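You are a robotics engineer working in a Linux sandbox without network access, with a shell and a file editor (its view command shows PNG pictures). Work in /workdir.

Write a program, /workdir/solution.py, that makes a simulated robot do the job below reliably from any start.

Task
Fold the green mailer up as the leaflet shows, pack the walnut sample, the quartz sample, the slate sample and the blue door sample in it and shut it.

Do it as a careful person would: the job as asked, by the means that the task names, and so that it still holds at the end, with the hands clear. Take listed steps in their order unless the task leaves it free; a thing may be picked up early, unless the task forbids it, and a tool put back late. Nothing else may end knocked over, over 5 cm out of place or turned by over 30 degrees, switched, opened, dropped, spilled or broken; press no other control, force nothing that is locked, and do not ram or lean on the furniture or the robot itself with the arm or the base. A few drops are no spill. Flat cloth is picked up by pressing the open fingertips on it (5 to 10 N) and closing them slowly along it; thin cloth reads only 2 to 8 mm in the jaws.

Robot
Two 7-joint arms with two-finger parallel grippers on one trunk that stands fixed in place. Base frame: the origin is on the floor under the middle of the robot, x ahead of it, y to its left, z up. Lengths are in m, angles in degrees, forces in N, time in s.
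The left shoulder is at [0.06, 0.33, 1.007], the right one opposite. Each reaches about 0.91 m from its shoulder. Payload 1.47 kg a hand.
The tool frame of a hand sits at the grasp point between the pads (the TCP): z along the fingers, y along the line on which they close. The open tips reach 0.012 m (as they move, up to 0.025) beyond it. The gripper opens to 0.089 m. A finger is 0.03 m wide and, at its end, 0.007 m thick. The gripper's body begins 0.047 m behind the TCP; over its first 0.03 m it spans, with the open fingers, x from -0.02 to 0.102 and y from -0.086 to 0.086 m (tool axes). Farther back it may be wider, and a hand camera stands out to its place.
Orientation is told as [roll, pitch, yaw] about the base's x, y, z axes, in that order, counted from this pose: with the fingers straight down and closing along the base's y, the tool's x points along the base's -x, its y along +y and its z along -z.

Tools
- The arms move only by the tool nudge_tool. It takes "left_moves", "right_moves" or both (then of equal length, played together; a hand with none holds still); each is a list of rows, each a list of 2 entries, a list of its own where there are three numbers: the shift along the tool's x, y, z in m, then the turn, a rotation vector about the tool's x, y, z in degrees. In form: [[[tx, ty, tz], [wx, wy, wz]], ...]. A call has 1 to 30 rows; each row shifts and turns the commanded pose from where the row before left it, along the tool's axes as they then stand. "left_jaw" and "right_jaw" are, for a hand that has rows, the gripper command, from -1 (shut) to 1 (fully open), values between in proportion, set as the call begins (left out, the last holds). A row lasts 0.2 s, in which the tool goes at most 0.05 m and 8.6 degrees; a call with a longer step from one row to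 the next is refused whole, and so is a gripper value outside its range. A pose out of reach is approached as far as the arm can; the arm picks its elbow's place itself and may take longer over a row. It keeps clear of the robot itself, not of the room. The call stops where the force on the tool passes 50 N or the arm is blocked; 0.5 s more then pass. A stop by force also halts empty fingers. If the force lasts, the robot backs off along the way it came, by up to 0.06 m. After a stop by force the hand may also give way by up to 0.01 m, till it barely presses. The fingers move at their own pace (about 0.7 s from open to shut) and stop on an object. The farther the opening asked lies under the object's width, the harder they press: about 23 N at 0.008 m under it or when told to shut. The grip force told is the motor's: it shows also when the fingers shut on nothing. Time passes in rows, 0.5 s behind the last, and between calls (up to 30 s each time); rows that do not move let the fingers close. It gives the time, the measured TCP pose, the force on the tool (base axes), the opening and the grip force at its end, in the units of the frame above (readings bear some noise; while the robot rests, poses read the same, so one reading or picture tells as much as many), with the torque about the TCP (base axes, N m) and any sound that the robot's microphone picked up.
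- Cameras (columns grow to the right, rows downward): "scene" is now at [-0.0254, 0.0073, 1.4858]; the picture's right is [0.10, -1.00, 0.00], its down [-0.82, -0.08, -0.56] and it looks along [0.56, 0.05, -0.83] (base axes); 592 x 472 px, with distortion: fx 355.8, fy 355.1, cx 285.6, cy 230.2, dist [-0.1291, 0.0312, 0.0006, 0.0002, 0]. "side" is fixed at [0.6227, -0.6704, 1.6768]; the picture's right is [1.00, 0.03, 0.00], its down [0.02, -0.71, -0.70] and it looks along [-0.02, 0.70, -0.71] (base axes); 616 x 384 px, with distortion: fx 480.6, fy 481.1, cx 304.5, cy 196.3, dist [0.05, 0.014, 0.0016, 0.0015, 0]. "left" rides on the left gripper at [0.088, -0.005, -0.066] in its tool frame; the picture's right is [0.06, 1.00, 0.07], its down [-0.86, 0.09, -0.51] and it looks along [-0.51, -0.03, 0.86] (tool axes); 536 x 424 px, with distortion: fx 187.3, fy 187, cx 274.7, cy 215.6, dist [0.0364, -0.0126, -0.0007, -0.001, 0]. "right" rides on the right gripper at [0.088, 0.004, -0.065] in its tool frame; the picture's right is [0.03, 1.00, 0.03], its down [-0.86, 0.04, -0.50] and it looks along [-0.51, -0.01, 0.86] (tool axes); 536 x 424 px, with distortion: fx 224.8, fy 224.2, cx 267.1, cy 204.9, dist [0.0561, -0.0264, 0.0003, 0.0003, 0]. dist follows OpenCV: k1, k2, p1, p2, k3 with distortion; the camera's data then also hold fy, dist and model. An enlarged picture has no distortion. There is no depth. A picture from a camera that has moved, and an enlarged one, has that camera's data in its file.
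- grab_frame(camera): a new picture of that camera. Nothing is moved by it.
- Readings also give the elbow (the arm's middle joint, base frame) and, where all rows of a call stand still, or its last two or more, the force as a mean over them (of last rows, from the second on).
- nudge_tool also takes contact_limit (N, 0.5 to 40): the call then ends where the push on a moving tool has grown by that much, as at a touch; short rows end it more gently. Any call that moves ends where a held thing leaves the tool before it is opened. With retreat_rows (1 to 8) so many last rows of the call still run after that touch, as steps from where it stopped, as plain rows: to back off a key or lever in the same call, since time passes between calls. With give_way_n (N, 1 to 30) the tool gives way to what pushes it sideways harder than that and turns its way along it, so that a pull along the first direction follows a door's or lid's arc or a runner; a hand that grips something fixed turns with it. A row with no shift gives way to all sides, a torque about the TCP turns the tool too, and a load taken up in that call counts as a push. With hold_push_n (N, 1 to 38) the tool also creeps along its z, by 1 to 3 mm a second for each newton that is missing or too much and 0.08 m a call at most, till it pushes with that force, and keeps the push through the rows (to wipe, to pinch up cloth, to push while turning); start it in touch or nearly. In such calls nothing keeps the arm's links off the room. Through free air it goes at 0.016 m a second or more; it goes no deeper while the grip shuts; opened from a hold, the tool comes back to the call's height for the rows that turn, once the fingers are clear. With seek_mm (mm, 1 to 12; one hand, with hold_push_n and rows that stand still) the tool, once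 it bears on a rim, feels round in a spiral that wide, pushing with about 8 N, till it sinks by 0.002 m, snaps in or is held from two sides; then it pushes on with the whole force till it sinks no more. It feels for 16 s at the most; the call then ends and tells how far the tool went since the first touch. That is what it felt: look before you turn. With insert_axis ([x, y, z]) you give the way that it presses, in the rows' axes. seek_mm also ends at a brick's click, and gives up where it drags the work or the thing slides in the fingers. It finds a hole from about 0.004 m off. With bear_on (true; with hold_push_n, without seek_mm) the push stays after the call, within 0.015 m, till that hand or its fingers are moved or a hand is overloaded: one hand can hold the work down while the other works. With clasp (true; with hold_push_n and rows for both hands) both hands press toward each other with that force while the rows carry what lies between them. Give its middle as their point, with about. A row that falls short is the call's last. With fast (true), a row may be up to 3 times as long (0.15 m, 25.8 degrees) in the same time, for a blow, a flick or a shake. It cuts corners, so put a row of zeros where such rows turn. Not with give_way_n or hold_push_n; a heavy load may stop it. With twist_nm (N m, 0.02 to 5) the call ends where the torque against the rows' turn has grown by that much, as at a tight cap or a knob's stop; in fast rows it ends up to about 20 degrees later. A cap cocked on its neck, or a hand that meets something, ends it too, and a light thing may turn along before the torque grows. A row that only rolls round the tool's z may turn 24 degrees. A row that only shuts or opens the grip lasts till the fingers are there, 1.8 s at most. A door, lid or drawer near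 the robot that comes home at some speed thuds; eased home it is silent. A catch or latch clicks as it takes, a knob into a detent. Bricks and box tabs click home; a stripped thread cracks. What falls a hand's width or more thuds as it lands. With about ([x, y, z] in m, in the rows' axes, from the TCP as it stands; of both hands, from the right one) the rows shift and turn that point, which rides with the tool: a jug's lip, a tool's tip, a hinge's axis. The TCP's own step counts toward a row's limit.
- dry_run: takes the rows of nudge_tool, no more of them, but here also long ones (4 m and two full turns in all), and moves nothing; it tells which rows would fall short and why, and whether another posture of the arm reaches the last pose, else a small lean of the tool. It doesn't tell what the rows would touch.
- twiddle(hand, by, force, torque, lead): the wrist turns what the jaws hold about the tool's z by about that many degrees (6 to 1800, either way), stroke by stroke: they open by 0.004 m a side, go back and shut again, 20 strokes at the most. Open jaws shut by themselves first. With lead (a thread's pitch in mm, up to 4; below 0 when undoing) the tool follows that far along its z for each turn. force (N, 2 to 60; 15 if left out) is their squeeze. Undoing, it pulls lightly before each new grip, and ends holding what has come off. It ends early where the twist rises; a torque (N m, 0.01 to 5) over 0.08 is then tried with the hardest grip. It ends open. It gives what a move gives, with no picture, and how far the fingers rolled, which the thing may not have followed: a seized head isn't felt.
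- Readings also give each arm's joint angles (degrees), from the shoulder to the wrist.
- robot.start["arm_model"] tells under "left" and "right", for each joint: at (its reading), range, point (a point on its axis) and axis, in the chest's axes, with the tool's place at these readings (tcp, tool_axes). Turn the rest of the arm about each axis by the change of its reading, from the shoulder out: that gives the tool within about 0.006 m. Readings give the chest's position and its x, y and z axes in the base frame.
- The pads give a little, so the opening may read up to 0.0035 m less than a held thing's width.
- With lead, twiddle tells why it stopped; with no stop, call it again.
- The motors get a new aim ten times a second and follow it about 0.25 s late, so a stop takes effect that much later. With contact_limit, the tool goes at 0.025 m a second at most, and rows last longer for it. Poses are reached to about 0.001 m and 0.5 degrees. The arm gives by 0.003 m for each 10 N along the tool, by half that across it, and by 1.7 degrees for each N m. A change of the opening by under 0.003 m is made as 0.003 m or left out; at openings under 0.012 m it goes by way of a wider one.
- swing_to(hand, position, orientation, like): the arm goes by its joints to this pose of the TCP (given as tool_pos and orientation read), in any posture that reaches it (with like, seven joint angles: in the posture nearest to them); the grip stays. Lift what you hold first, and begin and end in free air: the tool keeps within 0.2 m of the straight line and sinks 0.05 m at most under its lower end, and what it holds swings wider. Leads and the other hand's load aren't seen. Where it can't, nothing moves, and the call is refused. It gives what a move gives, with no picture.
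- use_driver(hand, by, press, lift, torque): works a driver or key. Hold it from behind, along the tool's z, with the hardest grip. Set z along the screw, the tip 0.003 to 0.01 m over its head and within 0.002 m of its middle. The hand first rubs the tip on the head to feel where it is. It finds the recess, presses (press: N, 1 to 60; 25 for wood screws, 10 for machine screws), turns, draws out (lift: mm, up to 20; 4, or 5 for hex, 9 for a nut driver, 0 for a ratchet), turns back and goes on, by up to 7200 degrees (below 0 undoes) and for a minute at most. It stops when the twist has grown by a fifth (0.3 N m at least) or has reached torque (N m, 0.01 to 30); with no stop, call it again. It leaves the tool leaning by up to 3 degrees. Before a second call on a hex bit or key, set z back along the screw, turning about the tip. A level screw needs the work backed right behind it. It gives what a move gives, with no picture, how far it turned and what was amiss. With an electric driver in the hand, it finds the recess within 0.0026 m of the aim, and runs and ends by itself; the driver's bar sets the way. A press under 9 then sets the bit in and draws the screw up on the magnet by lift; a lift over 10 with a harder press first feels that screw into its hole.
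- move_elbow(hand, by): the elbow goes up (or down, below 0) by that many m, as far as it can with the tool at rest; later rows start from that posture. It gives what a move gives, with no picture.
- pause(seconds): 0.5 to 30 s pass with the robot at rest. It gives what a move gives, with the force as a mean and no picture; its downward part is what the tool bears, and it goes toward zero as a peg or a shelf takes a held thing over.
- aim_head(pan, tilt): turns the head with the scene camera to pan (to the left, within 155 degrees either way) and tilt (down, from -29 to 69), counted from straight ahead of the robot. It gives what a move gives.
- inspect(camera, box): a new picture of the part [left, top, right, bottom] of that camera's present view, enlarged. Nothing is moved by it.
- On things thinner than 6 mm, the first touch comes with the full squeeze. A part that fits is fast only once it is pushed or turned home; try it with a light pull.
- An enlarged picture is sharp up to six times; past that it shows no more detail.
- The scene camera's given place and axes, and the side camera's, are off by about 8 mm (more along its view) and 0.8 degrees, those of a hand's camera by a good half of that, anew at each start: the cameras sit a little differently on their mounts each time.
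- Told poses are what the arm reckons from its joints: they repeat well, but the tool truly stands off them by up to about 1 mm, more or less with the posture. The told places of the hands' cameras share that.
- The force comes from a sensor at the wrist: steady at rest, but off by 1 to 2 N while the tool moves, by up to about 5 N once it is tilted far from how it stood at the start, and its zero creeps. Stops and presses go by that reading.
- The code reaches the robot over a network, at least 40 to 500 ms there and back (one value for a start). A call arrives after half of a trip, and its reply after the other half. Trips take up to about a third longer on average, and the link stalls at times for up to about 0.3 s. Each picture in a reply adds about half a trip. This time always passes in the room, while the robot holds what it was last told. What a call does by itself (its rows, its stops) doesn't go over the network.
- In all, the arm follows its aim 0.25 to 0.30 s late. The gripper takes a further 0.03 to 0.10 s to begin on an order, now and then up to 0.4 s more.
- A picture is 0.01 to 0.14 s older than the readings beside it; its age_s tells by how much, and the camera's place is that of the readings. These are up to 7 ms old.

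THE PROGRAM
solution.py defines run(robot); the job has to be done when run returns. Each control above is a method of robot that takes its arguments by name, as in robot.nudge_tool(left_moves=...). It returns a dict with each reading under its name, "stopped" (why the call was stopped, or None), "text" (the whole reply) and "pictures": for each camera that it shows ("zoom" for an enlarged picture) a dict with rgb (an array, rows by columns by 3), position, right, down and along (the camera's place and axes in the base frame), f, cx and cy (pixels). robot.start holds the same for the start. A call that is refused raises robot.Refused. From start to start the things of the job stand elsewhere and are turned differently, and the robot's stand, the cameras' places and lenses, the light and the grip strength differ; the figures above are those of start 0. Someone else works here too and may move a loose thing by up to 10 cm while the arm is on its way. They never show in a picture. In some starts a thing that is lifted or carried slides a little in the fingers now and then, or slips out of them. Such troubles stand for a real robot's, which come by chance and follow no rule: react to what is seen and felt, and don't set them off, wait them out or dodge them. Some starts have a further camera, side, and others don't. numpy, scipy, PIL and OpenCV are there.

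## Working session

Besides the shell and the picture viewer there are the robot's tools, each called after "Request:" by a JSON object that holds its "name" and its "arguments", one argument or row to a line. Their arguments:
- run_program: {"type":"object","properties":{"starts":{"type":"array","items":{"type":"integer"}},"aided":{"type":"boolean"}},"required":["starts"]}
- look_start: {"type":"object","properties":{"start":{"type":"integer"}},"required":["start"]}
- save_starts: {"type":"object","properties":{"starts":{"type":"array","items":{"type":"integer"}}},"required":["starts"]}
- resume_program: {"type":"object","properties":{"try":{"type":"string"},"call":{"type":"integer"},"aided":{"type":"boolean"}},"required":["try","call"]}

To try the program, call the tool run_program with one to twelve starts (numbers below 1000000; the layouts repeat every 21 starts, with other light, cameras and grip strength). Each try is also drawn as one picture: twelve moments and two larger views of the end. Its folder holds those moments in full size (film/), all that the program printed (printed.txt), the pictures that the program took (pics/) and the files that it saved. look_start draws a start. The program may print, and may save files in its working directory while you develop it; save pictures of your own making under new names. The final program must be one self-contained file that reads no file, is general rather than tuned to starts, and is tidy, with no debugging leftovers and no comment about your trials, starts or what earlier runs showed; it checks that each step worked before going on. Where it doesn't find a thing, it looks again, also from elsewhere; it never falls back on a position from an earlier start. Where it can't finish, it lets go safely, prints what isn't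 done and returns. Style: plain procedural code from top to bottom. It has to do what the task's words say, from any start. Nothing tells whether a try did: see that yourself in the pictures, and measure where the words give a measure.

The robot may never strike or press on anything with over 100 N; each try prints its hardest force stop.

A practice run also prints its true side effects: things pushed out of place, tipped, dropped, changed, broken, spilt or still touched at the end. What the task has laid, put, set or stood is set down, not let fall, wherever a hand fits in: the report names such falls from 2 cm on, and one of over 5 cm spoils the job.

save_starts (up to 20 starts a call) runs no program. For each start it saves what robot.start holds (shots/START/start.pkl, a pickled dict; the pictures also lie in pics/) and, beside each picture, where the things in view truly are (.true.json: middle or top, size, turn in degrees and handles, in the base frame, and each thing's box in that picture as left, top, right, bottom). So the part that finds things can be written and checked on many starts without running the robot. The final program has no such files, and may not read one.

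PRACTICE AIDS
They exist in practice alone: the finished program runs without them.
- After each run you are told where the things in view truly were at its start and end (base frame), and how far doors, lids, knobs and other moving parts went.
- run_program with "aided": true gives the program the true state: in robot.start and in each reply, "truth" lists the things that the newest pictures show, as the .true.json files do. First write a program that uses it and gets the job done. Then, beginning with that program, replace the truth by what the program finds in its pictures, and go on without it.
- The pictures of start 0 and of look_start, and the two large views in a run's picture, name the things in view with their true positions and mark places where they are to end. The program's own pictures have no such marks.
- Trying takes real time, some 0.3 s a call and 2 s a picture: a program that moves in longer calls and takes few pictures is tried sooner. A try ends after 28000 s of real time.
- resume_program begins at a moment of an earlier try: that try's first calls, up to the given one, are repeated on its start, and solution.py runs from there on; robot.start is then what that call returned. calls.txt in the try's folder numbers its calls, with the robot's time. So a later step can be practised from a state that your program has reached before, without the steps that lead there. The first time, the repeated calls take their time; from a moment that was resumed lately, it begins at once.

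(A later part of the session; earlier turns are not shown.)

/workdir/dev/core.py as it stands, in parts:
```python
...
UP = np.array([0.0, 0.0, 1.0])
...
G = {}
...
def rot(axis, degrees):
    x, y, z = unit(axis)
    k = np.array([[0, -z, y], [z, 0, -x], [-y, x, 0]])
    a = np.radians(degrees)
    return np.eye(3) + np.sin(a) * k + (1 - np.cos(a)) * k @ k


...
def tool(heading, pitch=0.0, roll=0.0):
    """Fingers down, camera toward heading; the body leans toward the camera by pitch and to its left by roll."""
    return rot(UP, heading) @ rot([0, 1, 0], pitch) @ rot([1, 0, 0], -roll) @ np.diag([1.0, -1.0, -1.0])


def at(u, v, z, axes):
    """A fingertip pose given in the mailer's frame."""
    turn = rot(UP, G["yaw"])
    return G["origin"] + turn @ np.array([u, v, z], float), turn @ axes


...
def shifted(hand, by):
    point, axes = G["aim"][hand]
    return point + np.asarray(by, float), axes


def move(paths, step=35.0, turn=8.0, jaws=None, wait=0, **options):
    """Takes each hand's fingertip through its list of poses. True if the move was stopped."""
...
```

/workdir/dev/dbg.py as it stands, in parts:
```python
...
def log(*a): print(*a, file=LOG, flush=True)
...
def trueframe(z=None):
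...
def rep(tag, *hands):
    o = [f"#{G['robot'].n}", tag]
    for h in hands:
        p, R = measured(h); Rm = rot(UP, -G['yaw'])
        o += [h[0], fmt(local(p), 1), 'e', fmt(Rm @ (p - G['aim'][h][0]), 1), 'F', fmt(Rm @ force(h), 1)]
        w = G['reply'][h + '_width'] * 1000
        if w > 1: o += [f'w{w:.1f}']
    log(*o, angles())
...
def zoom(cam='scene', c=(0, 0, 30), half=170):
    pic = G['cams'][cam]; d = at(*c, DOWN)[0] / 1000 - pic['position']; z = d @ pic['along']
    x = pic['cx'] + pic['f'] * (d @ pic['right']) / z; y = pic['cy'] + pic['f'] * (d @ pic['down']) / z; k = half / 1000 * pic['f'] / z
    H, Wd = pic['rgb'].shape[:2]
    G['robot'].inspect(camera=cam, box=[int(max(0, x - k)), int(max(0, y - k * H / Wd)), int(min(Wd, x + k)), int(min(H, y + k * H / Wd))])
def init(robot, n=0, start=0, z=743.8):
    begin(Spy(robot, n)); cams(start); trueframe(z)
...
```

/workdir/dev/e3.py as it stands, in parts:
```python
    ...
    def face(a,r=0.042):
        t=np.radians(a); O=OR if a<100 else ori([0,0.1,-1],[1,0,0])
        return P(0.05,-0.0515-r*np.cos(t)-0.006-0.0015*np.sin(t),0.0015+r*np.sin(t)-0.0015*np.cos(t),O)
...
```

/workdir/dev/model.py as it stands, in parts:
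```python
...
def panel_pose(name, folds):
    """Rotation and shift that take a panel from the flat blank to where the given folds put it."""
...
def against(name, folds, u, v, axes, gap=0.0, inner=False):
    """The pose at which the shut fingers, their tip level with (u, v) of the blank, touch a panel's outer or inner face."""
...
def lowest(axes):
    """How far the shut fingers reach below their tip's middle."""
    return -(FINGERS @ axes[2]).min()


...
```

View /tmp/m.png

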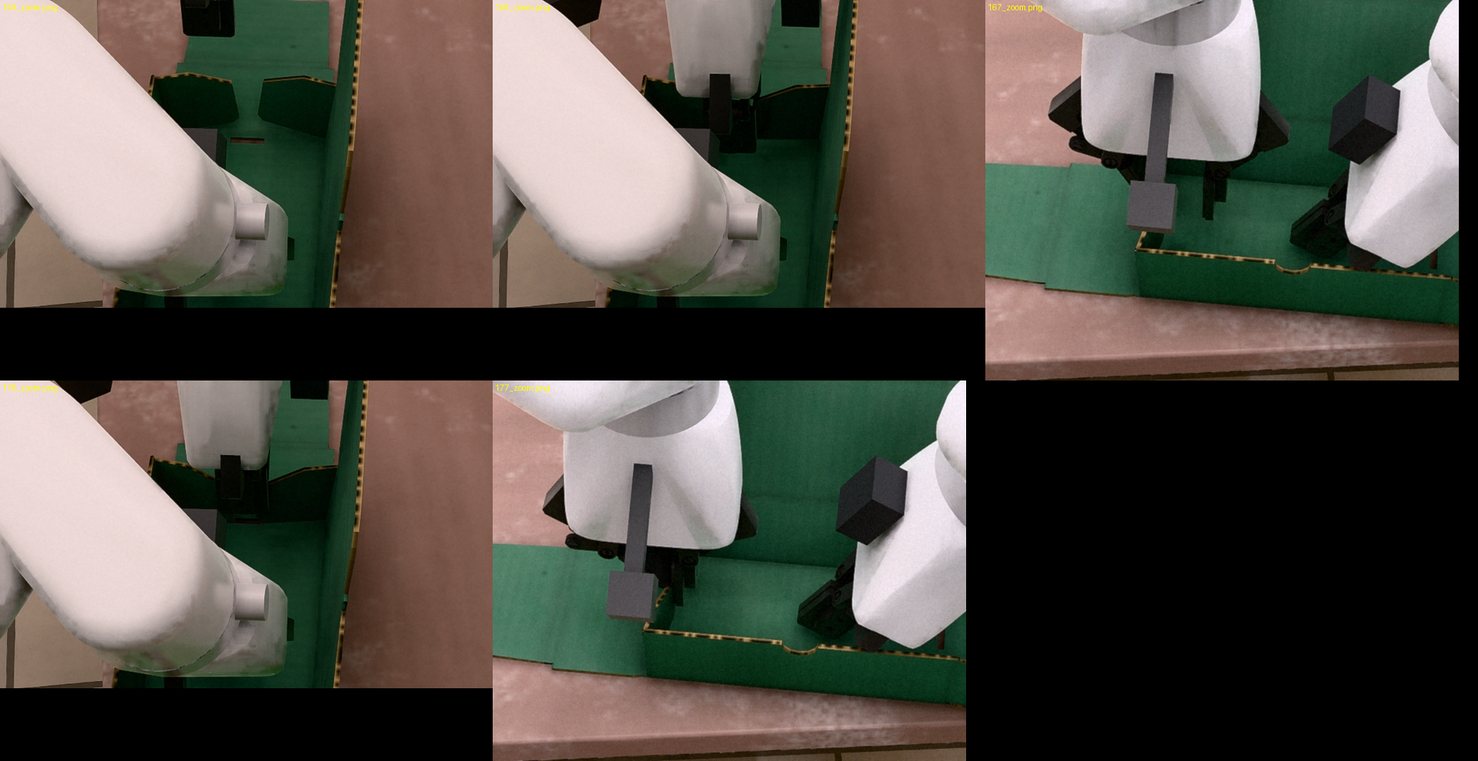

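```bash
cd /workdir; ls; cat dev/core.py; cat dev/model.py; cat dev/dbg.py
```

```text
__pycache__
dev
last.sh
lg
mk.sh
mont.py
pics
runs
shots
solution.py
start0
summ.py
import cv2
import numpy as np
from scipy import ndimage
from scipy.spatial.transform import Rotation

HANDS = ("left", "right")
SIDE = {"left": -1, "right": 1}
OTHER = {"left": "right", "right": "left"}
DOWN = np.diag([-1.0, 1.0, -1.0])
UP = np.array([0.0, 0.0, 1.0])
TIP = 24.5
G = {}


def unit(a):
    a = np.asarray(a, float)
    return a / np.linalg.norm(a)


def rot(axis, degrees):
    x, y, z = unit(axis)
    k = np.array([[0, -z, y], [z, 0, -x], [-y, x, 0]])
    a = np.radians(degrees)
    return np.eye(3) + np.sin(a) * k + (1 - np.cos(a)) * k @ k


def sin(degrees):
    return np.sin(np.radians(degrees))


def cos(degrees):
    return np.cos(np.radians(degrees))


def wrap(degrees, period=360):
    return (degrees + period / 2) % period - period / 2


def tool(heading, pitch=0.0, roll=0.0):
    """Fingers down, camera toward heading; the body leans toward the camera by pitch and to its left by roll."""
    return rot(UP, heading) @ rot([0, 1, 0], pitch) @ rot([1, 0, 0], -roll) @ np.diag([1.0, -1.0, -1.0])


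def at(u, v, z, axes):
    """A fingertip pose given in the mailer's frame."""
    turn = rot(UP, G["yaw"])
    return G["origin"] + turn @ np.array([u, v, z], float), turn @ axes


def local(point):
    return rot(UP, -G["yaw"]) @ (point - G["origin"])


def measured(hand):
    axes = Rotation.from_euler("xyz", G["reply"][hand + "_orientation"], degrees=True).as_matrix() @ DOWN
    return 1000 * np.array(G["reply"][hand + "_tool_pos"]) + TIP * axes[:, 2], axes


def force(hand):
    return np.array(G["reply"][hand + "_ft_force"], float)


def shifted(hand, by):
    point, axes = G["aim"][hand]
    return point + np.asarray(by, float), axes


def move(paths, step=35.0, turn=8.0, jaws=None, wait=0, **options):
    """Takes each hand's fingertip through its list of poses. True if the move was stopped."""
    paths = {h: p if isinstance(p, list) else [p] for h, p in paths.items()}
    poses = {h: [G["aim"][h]] for h in paths}
    for i in range(max(len(p) for p in paths.values())):
        legs = {}
        for h, path in paths.items():
            (a, first), (b, last) = poses[h][-1], path[min(i, len(path) - 1)]
            legs[h] = a, first, b - a, Rotation.from_matrix(first.T @ last).as_rotvec()
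        rows = max(max(np.linalg.norm(d) / step, np.degrees(np.linalg.norm(w)) / turn) for _, _, d, w in legs.values())
        rows = max(1, int(np.ceil(rows - 1e-6)))
        for h, (a, first, d, w) in legs.items():
            poses[h] += [(a + d * k / rows, first @ Rotation.from_rotvec(w * k / rows).as_matrix()) for k in range(1, rows + 1)]
    for h in poses:
        poses[h] += poses[h][-1:] * wait
    for begin in range(0, len(poses[h]) - 1, 30):
        args = dict(options)
        for h in poses:
            part = [(p - TIP * axes[:, 2], axes) for p, axes in poses[h][begin:begin + 31]]
            args[h + "_moves"] = [[(ra.T @ (b - a) / 1000).tolist(), Rotation.from_matrix(ra.T @ rb).as_rotvec(degrees=True).tolist()]
                                  for (a, ra), (b, rb) in zip(part, part[1:])]
            if jaws and h in jaws:
                args[h + "_jaw"] = float(np.clip(jaws[h] / 44.4 - 1, -1, 1))
            G["aim"][h] = poses[h][begin:begin + 31][-1]
        G["reply"] = G["robot"].nudge_tool(**args)
        if G["reply"]["stopped"]:
            for h in poses:
                G["aim"][h] = measured(h)
            return True
    return False


def pause(seconds):
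    G["reply"] = G["robot"].pause(seconds=seconds)


def swing(hand, pose, like):
    point, axes = pose
    G["reply"] = G["robot"].swing_to(hand=hand, position=((point - TIP * axes[:, 2]) / 1000).tolist(), like=[float(q) for q in like],
                                     orientation=Rotation.from_matrix(axes @ DOWN).as_euler("xyz", degrees=True).tolist())
    G["aim"][hand] = measured(hand) if G["reply"]["stopped"] else pose


def begin(robot):
    G.clear()
    G.update(robot=robot, reply=robot.start)
    G["aim"] = {h: measured(h) for h in HANDS}


def mirrored(points):
    return points + [(-u, v) for u, v in points[::-1]]


CARD = 3.0
# Panel: parent, a point of its crease, the way it folds, and its outline on the flat blank.
PANELS = {
    "base": (None, None, None, mirrored([(98.3, -51.4), (98.3, 51.4)])),
    "front": ("base", (0, -51.4), (-1, 0), mirrored([(4, -98), (9, -102), (11, -108.5), (95, -108.5), (95, -51.4)])),
    "back": ("base", (0, 51.4), (1, 0), mirrored([(95, 51.4), (95, 109.5)])),
    "lid": ("back", (0, 109.5), (1, 0), mirrored([(87, 109.5), (87, 209.2)])),
    "tuck": ("lid", (0, 209.2), (1, 0), mirrored([(81, 209.2), (81, 238.5), (78, 249.5), (70, 257.5), (59, 260.5)])),
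}
for name, s in SIDE.items():
    for part, parent, u, outline in (
            (" outer", "base", 98.3, [(98.3, -53), (156.1, -53), (156.1, 53), (98.3, 53)]),
            (" top", name + " outer", 156.1, [(156.1, -49.3), (163.1, -49.3), (163.1, 49.3), (156.1, 49.3)]),
            (" inner", name + " top", 163.1, [(163.1, -49.3), (219.4, -46), (219.4, 46), (163.1, 49.3)]),
            (" front ear", "front", 95, [(95, -107.5), (116, -106), (140, -92), (140, -59), (136, -55), (95, -55)]),
            (" back ear", "back", 95, [(95, 55), (136, 55), (140, 59), (140, 92), (116, 106), (95, 107.5)]),
            (" wing", "lid", 87, [(87, 112.5), (95, 114), (105, 121), (115, 129), (125, 140), (136, 155), (136, 185), (87, 202)])):
        PANELS[name + part] = parent, (s * u, 0), (0, -s), [(s * a, b) for a, b in outline[::s]]


def panel_pose(name, folds):
    """Rotation and shift that take a panel from the flat blank to where the given folds put it."""
    parent, point, axis, _ = PANELS[name]
    if parent is None:
        return np.eye(3), np.zeros(3)
    outer, shift = panel_pose(parent, folds)
    turn, point = rot([*axis, 0], folds.get(name, 0)), np.array([*point, CARD / 2])
    return outer @ turn, shift + outer @ (point - turn @ point)


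def within(outline, points):
    inside = np.zeros(points.shape[:-1], bool)
    x, y = points[..., 0], points[..., 1]
    for (a, b), (c, d) in zip(outline, outline[1:] + outline[:1]):
        if b != d:
            inside ^= ((b > y) != (d > y)) & (x < a + (y - b) * (c - a) / (d - b))
    return inside


FINGERS = np.array([(x, s * np.interp(d, [0, 2, 7, 8, 40, 49, 56], [4.8, 6.4, 6.8, 13, 13, 21.5, 33]), -d)
                    for d in range(57) for x in (-15, -7, 0, 7, 15) for s in (-1, 0, 1)])


def against(name, folds, u, v, axes, gap=0.0, inner=False):
    """The pose at which the shut fingers, their tip level with (u, v) of the blank, touch a panel's outer or inner face."""
    turn, shift = panel_pose(name, folds)
    points = FINGERS @ (turn.T @ axes).T + [u, v, 0]
    depths = points[within(PANELS[name][3], points), 2]
    depth = CARD + gap - depths.min() if inner else -gap - depths.max()
    return at(*(turn @ [u, v, depth] + shift), axes)


def lowest(axes):
    """How far the shut fingers reach below their tip's middle."""
    return -(FINGERS @ axes[2]).min()


def hold(hand, u, v, axes, push=15.0, height=CARD):
    z = height + lowest(axes)
    move({hand: at(u, v, z + 6, axes)}, wait=2)
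    zero = force(hand)
    if not move({hand: at(u, v, z - 6, axes)}, step=3, contact_limit=3):
        return False
    move({hand: shifted(hand, [0, 0, -push / 3])}, wait=1)
    for _ in range(2):
        felt = force(hand) - zero
        move({hand: shifted(hand, [felt[0] / 1.6, felt[1] / 1.6, (felt[2] - push) / 1.7])}, wait=1)
    move({hand: G["aim"][hand]}, hold_push_n=push, bear_on=True, insert_axis=(-G["aim"][hand][1][2]).tolist())
    return True


def let_go(hand, rise=25.0):
    move({hand: shifted(hand, [0, 0, rise])}, step=12, wait=1)
    G["aim"][hand] = measured(hand)

# ---- debugging helpers
import pickle
np.set_printoptions(precision=1, suppress=True, linewidth=200)
LOG = open('log.txt', 'w')
SHORT = {'left ': 'L', 'right ': 'R', 'inner wall': 'in', 'wall top': 'top', 'outer wall': 'out', 'back ear': 'be', 'front ear': 'fe', 'lid wing': 'wg', 'back wall': 'B', 'front wall': 'F'}
def log(*a): print(*a, file=LOG, flush=True)
def truth():
    t = G['reply'].get('truth')
    if isinstance(t, dict): t = t['things']
    return {x['name'].replace('green mailer ', ''): x for x in (t or [])}
def angles():
    T = truth(); o = []
    for k, v in sorted(T.items()):
        if 'now' in v:
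            for a, b in SHORT.items(): k = k.replace(a, b)
            if abs(v['now']) > 0.9: o.append(f"{k}={v['now']:.0f}")
    m = T.get('green mailer')
    if m and 'origin' in G:
        d = local(1000 * np.array(m['centre'])); o.append(f"|{d[0]:.0f},{d[1]:.0f},{wrap(m['yaw']-G['yaw']):.0f}" + (f" tilt {m['tilt']:g}" if m['tilt'] else ''))
    return ' '.join(o)
PIV = {'left inner wall': (-163.1, 0), 'left wall top': (-156.1, 0), 'left outer wall': (-98.3, 0), 'right inner wall': (163.1, 0), 'right wall top': (156.1, 0), 'right outer wall': (98.3, 0), 'back wall': (0, 51.4), 'front wall': (0, -51.4), 'lid': (0, 109.5)}
def trueframe(z=None):
    T = truth(); m = T['green mailer']
    A = [(0, 0)]; B = [m['centre'][:2]]
    flat = all(abs(v['now']) < 3 for v in T.values() if 'now' in v)
    for k, p in PIV.items():
        if k in T and (flat or 'outer' in k or k in ('back wall', 'front wall')): A.append(p); B.append(T[k]['pivot'][:2])
    A = np.array(A, float); B = 1000 * np.array(B); a = A - A.mean(0); b = B - B.mean(0)
    y = np.degrees(np.arctan2((a[:, 0] * b[:, 1] - a[:, 1] * b[:, 0]).sum(), (a * b).sum())) if len(A) > 2 else m['yaw']
    y = m['yaw'] + np.clip(wrap(y - m['yaw']), -0.5, 0.5)
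    G['yaw'] = y; c = B.mean(0) - rot(UP, y)[:2, :2] @ A.mean(0)
    G['origin'] = np.array([c[0], c[1], G['origin'][2] if z is None else z])
def fmt(a, d=0): return ','.join(f'{x:.{d}f}' for x in a)
def rep(tag, *hands):
    o = [f"#{G['robot'].n}", tag]
    for h in hands:
        p, R = measured(h); Rm = rot(UP, -G['yaw'])
        o += [h[0], fmt(local(p), 1), 'e', fmt(Rm @ (p - G['aim'][h][0]), 1), 'F', fmt(Rm @ force(h), 1)]
        w = G['reply'][h + '_width'] * 1000
        if w > 1: o += [f'w{w:.1f}']
    log(*o, angles())
class Spy:
    def __init__(s, robot, n=0): s.r = robot; s.start = robot.start; s.Refused = robot.Refused; s.n = n
    def __getattr__(s, k):
        f = getattr(s.r, k)
        def g(**kw):
            s.n += 1
            r = f(**kw)
            warn = [l[:200] for l in r['text'].split('\n') if not l.startswith(('time_s', 'left_', 'right_', 'chest', 'head', 'left joints', 'right joints')) and 'times;' not in l and 'as was asked' not in l and l.strip()]
            if warn and k not in ('inspect', 'grab_frame'): log(f'   [{s.n} {k}]', *warn)
            return r
        return g
def cams(n): G['cams'] = pickle.load(open(f'/workdir/shots/{n}/start.pkl', 'rb'))['pictures']
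def zoom(cam='scene', c=(0, 0, 30), half=170):
    pic = G['cams'][cam]; d = at(*c, DOWN)[0] / 1000 - pic['position']; z = d @ pic['along']
    x = pic['cx'] + pic['f'] * (d @ pic['right']) / z; y = pic['cy'] + pic['f'] * (d @ pic['down']) / z; k = half / 1000 * pic['f'] / z
    H, Wd = pic['rgb'].shape[:2]
    G['robot'].inspect(camera=cam, box=[int(max(0, x - k)), int(max(0, y - k * H / Wd)), int(min(Wd, x + k)), int(min(H, y + k * H / Wd))])
def init(robot, n=0, start=0, z=743.8):
    begin(Spy(robot, n)); cams(start); trueframe(z)
def J(h): log('   q',h,fmt(G['reply'][h+'_joint angles']))
```

```bash
cd /workdir; cat dev/x6.py; echo ------; cat dev/x7.py; echo ------; cat dev/x8.py; cat mk.sh lg; ls tries* -d | tail; ls
```

```text
def J(h): log('   q',h,fmt(G['reply'][h+'_joint angles']))
def run(robot):
    init(robot,21); Z=G['origin'][2]
    H=tool(0,25,-10); O=tool(0,-60)
    move({'right':at(25,-92,40,H),'left':at(-150,215,90,O)})
    z=lowest(H)+3
    move({'right':at(25,-92,z+3,H),'left':at(-125,230,lowest(O)+5,O)})
    move({'right':at(25,-90,z-11,H)},step=4,wait=1); rep('seesaw','right')
    move({'left':at(-68,230,lowest(O)+5,O)},step=20)
    move({'right':at(25,-92,z+3,H)},step=4,wait=1); rep('rel','right','left'); 
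    move({'right':[at(25,-92,z+30,H),at(-15,-12,z+30,H)]}); move({'right':at(-15,-12,z+6,H)},step=6)
    hold('right',-15,-12,H,22); rep('hold','right','left'); trueframe(); J('right')
    def B(a): return against('tuck',{'back':a-8,'lid':9,'tuck':3},-68,230,O)
    for A in ((15,25,35,45,55),(65,75,85),(95,103)):
        move({'left':[B(a) for a in A]},step=20,wait=1); rep('B%d'%A[-1],'left')
    pause(2)
    move({'left':[B(80),B(65),B(50),B(40)]},step=25); move({'left':shifted('left',[0,90,0])}); rep('rel','left')
    let_go('right'); rep('free'); trueframe()
    H=tool(180,25); O=tool(0,0,-20)
    move({'left':[at(-220,60,150,tool(90)),at(-60,10,90,H),at(15,16,40,H)],'right':[at(40,-60,80,O),at(60,-140,60,O),at(30,-140,30,O)]}); J('left')
    hold('left',15,16,H,22); rep('hold','left'); trueframe()
    def E(a,d,gap=0):
        e=np.array([30,-51.4-57*cos(a),57*sin(a)]); return at(*(e+O[:,2]*d+O[:,1]*(13+gap)),O)
    def F(a,gap=0): return against('front',{'front':a},30,-51.4-44,tool(0,0,np.interp(a,[90,130],[-20,-10])),gap)
    move({'right':[E(0,-10,12),E(0,36,12),E(0,36,2)]},step=15); rep('under','right'); J('right')
    for A in (((0,36),(5,30),(12,25)),((20,21),(30,18)),((45,15),(60,14),(75,14))):
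        move({'right':[E(*a,-2) for a in A]},step=8,wait=1); rep('E%d'%A[-1][0],'right')
    for A in ((90,105,120,135),(142,150)):
        move({'right':[F(a) for a in A]},step=10,wait=1); rep('F%d'%A[-1],'right')
    move({'right':shifted('right',[0,0,-8])},step=3,wait=1); rep('down','right')
    pause(4)
    move({'right':[F(a) for a in (135,110,90,70)]+[at(30,-90,85,O)]},step=15); rep('rel','right')
    let_go('left'); trueframe()
    V=tool(0)
    move({'left':[at(-10,0,90,H),at(-200,0,110,H)],'right':[G['aim']['right'],at(30,-53,90,V)]},jaws={'right':40})
    move({'right':at(30,-52.5,35,V)}); move({'right':G['aim']['right']},jaws={'right':0}); rep('pinch','right')
    G['origin'][:2]=530,0; G['yaw']=-90
    move({'right':at(30,-52.5,35,V)},step=15); rep('drag','right')
    move({'right':G['aim']['right']},jaws={'right':40}); move({'right':at(30,-52.5,90,V)}); rep('free','right'); trueframe()
    H=tool(0,33); O=tool(0,-50)
    move({'right':[at(125,-15,80,H)],'left':[at(-220,120,150,tool(90)),at(-170,200,110,O)]},jaws={'right':0})
    hold('right',125,-15,H,22); rep('hold','right'); trueframe()
    move({'left':B(35)})
    for A in ((50,65,80,95),(110,125),(135,146)):
        move({'left':[B(a) for a in A]},step=20,wait=1); rep('B%d'%A[-1],'left')
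    zoom('side',(0,0,50),250)
    O2=tool(0,-25,8)
    def BB(a,v,u=0): return against('lid' if v>125 else 'back',{'back':a},u,v,O2)
    move({'left':BB(140,170,-20)},step=15,wait=1); rep('slide','left')
    move({'left':BB(141,97,20)},step=15,wait=1); rep('slide','left')
    move({'left':BB(150,97,20)},step=5,wait=1); rep('B150','left'); J('left')
    for i in range(2): move({'left':shifted('left',[0,0,-4])},step=3,wait=1); rep('down','left')
    pause(4); zoom('side',(0,0,50),250)
    move({'left':[BB(140,97,20),BB(130,170,-20)]+[B(a) for a in (125,110,95,80,70)]},step=20); rep('rel','left')
    move({'left':shifted('left',[0,110,0])}); let_go('right',80); rep('free'); zoom('side',(0,0,50),250)
------
def run(robot):
    init(robot,86); Z=G['origin'][2]
    H=tool(0,30,-5)
    move({'right':[at(125,-15,90,H),at(10,-5,90,H)],'left':[at(-220,60,150,tool(90)),at(-200,-60,90,tool(180,20)),at(-130,-95,80,tool(180,20))]})
    hold('right',10,-5,H,20); rep('hold','right'); trueframe(); J('right'); J('left')
    def FE(e,gap=0):
        O=tool(180,20,np.interp(e,[30,130],[12,-10]))
        return against('left front ear',{'front':89,'left front ear':e},-95-30,-51.4-lowest(O)-4,O,gap)
    move({'left':FE(-10,10)})
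    for A in ((0,15,30),(45,60),(75,90),(105,120),(135,145)):
        move({'left':[FE(a) for a in A]},step=10,wait=1); rep('FE%d'%A[-1],'left')
    pause(2); zoom('side',(-50,0,30),150)
    move({'left':[FE(a) for a in (130,110,90,70)]+[at(-175,-30,25,tool(180,20))]},step=15,wait=1); rep('rel','left')
    def BE(e,gap=0):
        O=tool(180,np.interp(e,[50,130],[33,22]),np.interp(e,[10,90],[-5,18]))
        return against('left back ear',{'back':89,'left back ear':e},-95-30,51.4+lowest(O)+4,O,gap)
    O=tool(180,33,-5)
    move({'left':[at(-175,20,25,O),at(-175,90,25,O),BE(-10,10)]})
    for A in ((0,15,30),(45,60),(75,90),(105,120),(135,145)):
        move({'left':[BE(a) for a in A]},step=10,wait=1); rep('BE%d'%A[-1],'left')
        if A[-1]==60: zoom('side',(-50,0,30),150)
    pause(2); zoom('side',(-50,0,30),150); J('left')
    move({'left':[BE(a) for a in (130,110,90,70)]+[at(-175,10,25,tool(180,20)),at(-235,0,25,tool(180,0))]},step=15,wait=1); rep('rel','left')
    zoom('side',(-50,0,30),150); zoom('scene',(-50,0,30),150); rep('end')
------
def run(robot):
    init(robot,110); Z=G['origin'][2]
    def BE(e,gap=0):
        O=tool(180,np.interp(e,[50,130],[33,22]),np.interp(e,[10,90],[-5,18]))
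        return against('left back ear',{'back':89,'left back ear':e},-95-30,51.4+lowest(O)+4,O,gap)
    move({'left':[BE(a) for a in (130,110,90,70)]+[at(-175,10,25,tool(180,20)),at(-260,0,110,tool(180,0))]},step=15,wait=1); rep('rel','left')
    O=tool(270)
    def T(u,z,w=44,v=-20): return at(u-w/2-6.4,v,z-(54.3-np.sqrt(55**2-(w/2-9)**2)),O)
    move({'left':[at(-260,-20,110,tool(h)) for h in (90,0,-90)]+[T(-232,6)]},jaws={'left':44}); J('left'); trueframe()
    move({'left':T(-232,-6)},step=3,contact_limit=3); rep('table','left')
    move({'left':shifted('left',[0,0,0.3])},wait=2); f0=force('left')
    move({'left':shifted('left',rot(UP,G['yaw'])@[20,0,0])},step=2,contact_limit=2.5); rep('edge','left')
    off=G['aim']['left'][0]-T(-219.4,0)[0]; log(off)
    def edge(o,t,pre=3,lag=0):
        R,s=panel_pose('left inner',{'left outer':o,'left top':t,'left inner':t}); e=R@[-219.4,0,0]+s
        p=T(e[0]+pre,e[2]-lag); return p[0]+off,p[1]
    for A in (((0,0),),((2,2),(4,4)),((7,6),(10,8)),((14,9),(20,10)),((27,10),(35,10)),((45,10,3,4),(60,9,3,10)),((75,8,-3,18),(88,8,-5,22))):
        move({'left':[edge(*a) for a in A]},step=8,wait=1); rep('S%d'%A[-1][0],'left')
    zoom('side',(-50,0,50),150)
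    for P in ([(-85,97)],[(-70,88)],[(-58,75)],[(-52,62)],[(-51,50)],[(-51,40)]):
        move({'left':[T(*p,v=0) for p in P]},step=6,wait=1); rep('R%s'%P,'left')
    zoom('side',(-50,0,50),150); zoom('scene',(-50,0,50),150)
    def C(w,z,wn): return at(-101+wn/2,0,z,O)
    ws=[44,36,28,21,15,11]; zs=[36,32,29,27,27,27]
    for w,wn,z in zip(ws,ws[1:]+[11],zs):
        move({'left':[G['aim']['left'],C(w,z,wn)]},jaws={'left':w},step=4,wait=1); rep('C%d'%w,'left')
    zoom('side',(-50,0,50),150); zoom('scene',(-50,0,50),150)
#!/bin/bash
cd /workdir; f="dev/core.py dev/dbg.py"; for x in "$@"; do f="$f dev/$x.py"; done; cat $f > solution.py; python3 -m py_compile solution.py
#!/bin/bash
cd /workdir; d=$(ls -d runs/* | tail -1); cat $d/log.txt | cut -c1-${1:-260}; z=$(ls $d/pics/*zoom.png 2>/dev/null | tail -${2:-6}); [ -n "$z" ] && python3 mont.py 3 0.8 $z; true
__pycache__
dev
last.sh
lg
mk.sh
mont.py
pics
runs
shots
solution.py
start0
summ.pyls: cannot access 'tries*': No such file or directory
```

```bash
cd /workdir
cat > dev/x9.py <<'E'
def run(robot):
    init(robot,110); Z=G['origin'][2]
    def BE(e,gap=0):
        O=tool(180,np.interp(e,[50,130],[33,22]),np.interp(e,[10,90],[-5,18]))
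        return against('left back ear',{'back':89,'left back ear':e},-95-30,51.4+lowest(O)+4,O,gap)
    O=tool(180,-1.5)
    def T(u,z,v=0): return at(u-15,v,z+lowest(O),O)
    move({'left':[BE(a) for a in (130,110,90,70)]+[at(-175,10,25,tool(180,20)),T(-232,25),T(-232,6)]},step=15,wait=1); rep('rel','left'); trueframe()
    move({'left':T(-232,-6)},step=3,contact_limit=3); rep('table','left')
    move({'left':shifted('left',[0,0,0.6])},wait=2); rep('up','left')
    move({'left':shifted('left',rot(UP,G['yaw'])@[20,0,0])},step=2,contact_limit=2); rep('edge','left')
    off=G['aim']['left'][0]-T(-219.4,0)[0]; log(rot(UP,-G['yaw'])@off)
    def edge(o,t,pre=3,lag=0):
        R,s=panel_pose('left inner',{'left outer':o,'left top':t,'left inner':t}); e=R@[-219.4,0,0]+s
        p=T(e[0]+pre,e[2]-lag); return p[0]+off,p[1]
    for A in (((0,0),),((2,2),(4,4)),((7,6),(10,8)),((14,9),(20,10)),((27,10),(35,10)),((45,10,3,4),(60,9,3,10)),((75,8,-3,18),(88,8,-5,22))):
        move({'left':[edge(*a) for a in A]},step=8,wait=1); rep('S%d'%A[-1][0],'left')
    zoom('side',(-50,0,50),150)
    for P in ([(-85,97)],[(-70,88)]):
        move({'left':[T(*p,v=0) for p in P]},step=6,wait=1); rep('R%s'%P,'left')
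    zoom('side',(-50,0,50),150); zoom('scene',(-50,0,50),150)
E
./mk.sh model x9; ls runs | tail -3
```

```text
023_start0
024_start0
025_start0
```

Request:
{"name": "resume_program", "arguments": {
  "try": "024_start0",
  "call": 110,
  "aided": true
}}

```text
start 0: the program ran to its end; ended at 247 s after 16 calls; force stops 0; side effects: sample mailer front is still touched; picture: runs/026_start0/film.png
truly, at the start (base frame, m): green mailer middle [0.51, 0.157, 0.746], turned -84.0 degrees; walnut sample middle [0.625, 0.413, 0.752], turned -129.0 degrees; green mailer inside top [0.514, 0.157, 0.747], turned -84.0 degrees; quartz sample middle [0.732, -0.159, 0.752], turned -62.0 degrees; slate sample middle [0.794, -0.055, 0.752], turned 124.0 degrees; blue door sample middle [0.599, 0.499, 0.752], turned 50.0 degrees; green mailer left inner wall middle [0.491, 0.347, 0.746], turned to 0.0 degrees (shut 90.0, open 0.0); green mailer left wall top middle [0.494, 0.316, 0.746], turned to -0.0 degrees (shut 90.0, open 0.0); green mailer left outer wall middle [0.497, 0.284, 0.746], turned to -0.0 degrees (shut 90.0, open 0.0); green mailer left back ear middle [0.577, 0.281, 0.746], turned to 0.0 degrees (shut 90.0, open 0.0); green mailer left front ear middle [0.42, 0.266, 0.746], turned to -0.0 degrees (shut 90.0, open 0.0); green mailer left lid wing middle [0.658, 0.28, 0.746], turned to 0.0 degrees (shut 90.0, open 0.0); green mailer back wall middle [0.59, 0.165, 0.746], turned to -0.0 degrees (shut 90.0, open 0.0); green mailer front wall middle [0.43, 0.149, 0.746], turned to -0.0 degrees (shut 90.0, open 0.0); green mailer lid middle [0.669, 0.173, 0.746], turned to -0.0 degrees (shut 90.0, open 0.0)
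truly, at the end (base frame, m): green mailer middle [0.531, -0.002, 0.746], turned -91.0 degrees; walnut sample middle [0.625, 0.413, 0.752], turned -129.0 degrees; green mailer inside top [0.535, -0.002, 0.747], turned -91.0 degrees; quartz sample middle [0.619, -0.4, 0.752], turned 0.0 degrees; blue door sample middle [0.599, 0.499, 0.752], turned 50.0 degrees; green mailer front wall middle [0.476, -0.001, 0.774], turned to 83.9 degrees (shut 90.0, open 0.0); green mailer back wall middle [0.586, -0.003, 0.774], turned to 81.8 degrees (shut 90.0, open 0.0); green mailer left lid wing middle [0.598, 0.105, 0.853], turned to 0.4 degrees (shut 90.0, open 0.0); green mailer left front ear middle [0.5, 0.098, 0.775], turned to 79.5 degrees (shut 90.0, open 0.0); green mailer left back ear middle [0.566, 0.097, 0.776], turned to 77.8 degrees (shut 90.0, open 0.0); green mailer lid middle [0.597, -0.003, 0.853], turned to 1.1 degrees (shut 90.0, open 0.0); green mailer right front ear middle [0.472, -0.118, 0.773], turned to -6.9 degrees (shut 90.0, open 0.0); green mailer right outer wall middle [0.528, -0.13, 0.746], turned to 0.1 degrees (shut 90.0, open 0.0); green mailer right back ear middle [0.587, -0.12, 0.773], turned to -7.1 degrees (shut 90.0, open 0.0); green mailer left outer wall middle [0.533, 0.125, 0.746], turned to 0.9 degrees (shut 90.0, open 0.0); green mailer left wall top middle [0.533, 0.158, 0.747], turned to -0.7 degrees (shut 90.0, open 0.0)
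truly, parts that move: green mailer left inner wall turns from 90 (shut) to 0 (open) degrees: 0 at the start, -0.8 to 8.8 on the way, -0.8 at the end; green mailer left wall top turns from 90 (shut) to 0 (open) degrees: -0 at the start, -0.7 to 9.4 on the way, -0.7 at the end; green mailer left outer wall turns from 90 (shut) to 0 (open) degrees: -0 at the start, -0 to 8.3 on the way, 0.9 at the end; green mailer left back ear turns from 90 (shut) to 0 (open) degrees: 0 at the start, 0 to 137.8 on the way, 77.8 at the end; green mailer left front ear turns from 90 (shut) to 0 (open) degrees: -0 at the start, -0 to 121.8 on the way, 79.5 at the end; green mailer left lid wing turns from 90 (shut) to 0 (open) degrees: 0 at the start, 0 to 0.4 on the way, 0.4 at the end; green mailer back wall turns from 90 (shut) to 0 (open) degrees: -0 at the start, -0 to 86.2 on the way, 81.8 at the end; green mailer front wall turns from 90 (shut) to 0 (open) degrees: -0 at the start, -0 to 84.4 on the way, 83.9 at the end
```

```bash
cd /workdir; ./lg
```

```text
#111 rel l -246.1,-0.6,7.0 e 0.9,-0.6,0.6 F 0.2,-0.7,0.1 B=82 F=84 Lbe=78 Lfe=80 lid=1 Rbe=-7 Rfe=-7 |0,-0,-0
#112 table l -246.3,-0.9,0.3 e 0.0,0.0,0.0 F 0.2,-0.3,0.5 B=82 F=84 Lbe=78 Lfe=80 lid=1 Rbe=-7 Rfe=-7 |0,-0,-0
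#113 up l -246.3,-0.8,0.5 e -0.0,0.1,-0.4 F 0.1,-0.5,0.3 B=82 F=84 Lbe=78 Lfe=80 lid=1 Rbe=-7 Rfe=-7 |0,-0,-0
#114 edge l -237.2,-0.3,1.2 e 0.0,0.0,0.0 F -0.8,0.2,0.1 B=82 F=84 Lbe=78 Lfe=80 lid=1 Rbe=-7 Rfe=-7 |0,-0,-0
[-2.8 -0.3  0.8]
#115 S0 l -237.1,-0.3,0.8 e -2.9,0.0,-0.4 F -4.3,-0.7,0.8 B=82 F=84 Lbe=78 Lfe=80 lid=1 Rbe=-7 Rfe=-7 |0,-0,-0
#116 S4 l -235.7,-0.1,17.4 e -2.7,0.2,-0.5 F -3.6,-0.9,0.6 B=82 F=84 Lbe=78 Lfe=80 Lin=3 Lout=4 Ltop=4 lid=1 Rbe=-7 Rfe=-7 |-0,1,-0
#117 S10 l -230.3,0.0,37.8 e -2.4,0.3,-0.4 F -3.6,-1.2,0.8 B=82 F=84 Lbe=78 Lfe=80 Lin=9 Lout=8 Ltop=9 lid=1 Rbe=-7 Rfe=-7 |-0,1,-0
#118 S20 l -217.0,-0.5,61.1 e 0.6,-0.2,0.1 F -0.3,-0.3,-0.1 B=82 F=84 Lbe=78 Lfe=80 lid=1 Rbe=-7 Rfe=-7 |-0,1,-0
#119 S35 l -198.4,-0.4,85.4 e 0.5,-0.1,-0.7 F 0.1,-0.1,0.6 B=82 F=84 Lbe=78 Lfe=80 lid=1 Rbe=-7 Rfe=-7 |-0,1,-0
#120 S60 l -156.8,-0.3,103.4 e 0.9,0.0,-0.6 F 0.3,-0.6,0.2 B=82 F=84 Lbe=78 Lfe=80 lid=1 Rbe=-7 Rfe=-7 |-0,1,-0
#121 S88 l -109.7,-0.5,99.0 e 0.5,-0.2,-1.4 F 0.4,-0.5,0.3 B=82 F=84 Lbe=78 Lfe=80 lid=1 Rbe=-7 Rfe=-7 |-0,1,-0
#123 R[(-85, 97)] l -99.9,-0.9,96.2 e 0.1,-0.9,-1.2 F 0.4,-0.5,0.1 B=82 F=84 Lbe=78 Lfe=80 lid=1 Rbe=-7 Rfe=-7 |-0,1,-0
#124 R[(-70, 88)] l -84.5,-0.5,86.8 e 0.5,-0.5,-1.6 F 0.3,-0.8,0.3 B=82 F=84 Lbe=78 Lfe=80 lid=1 Rbe=-7 Rfe=-7 |-0,1,-0
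```

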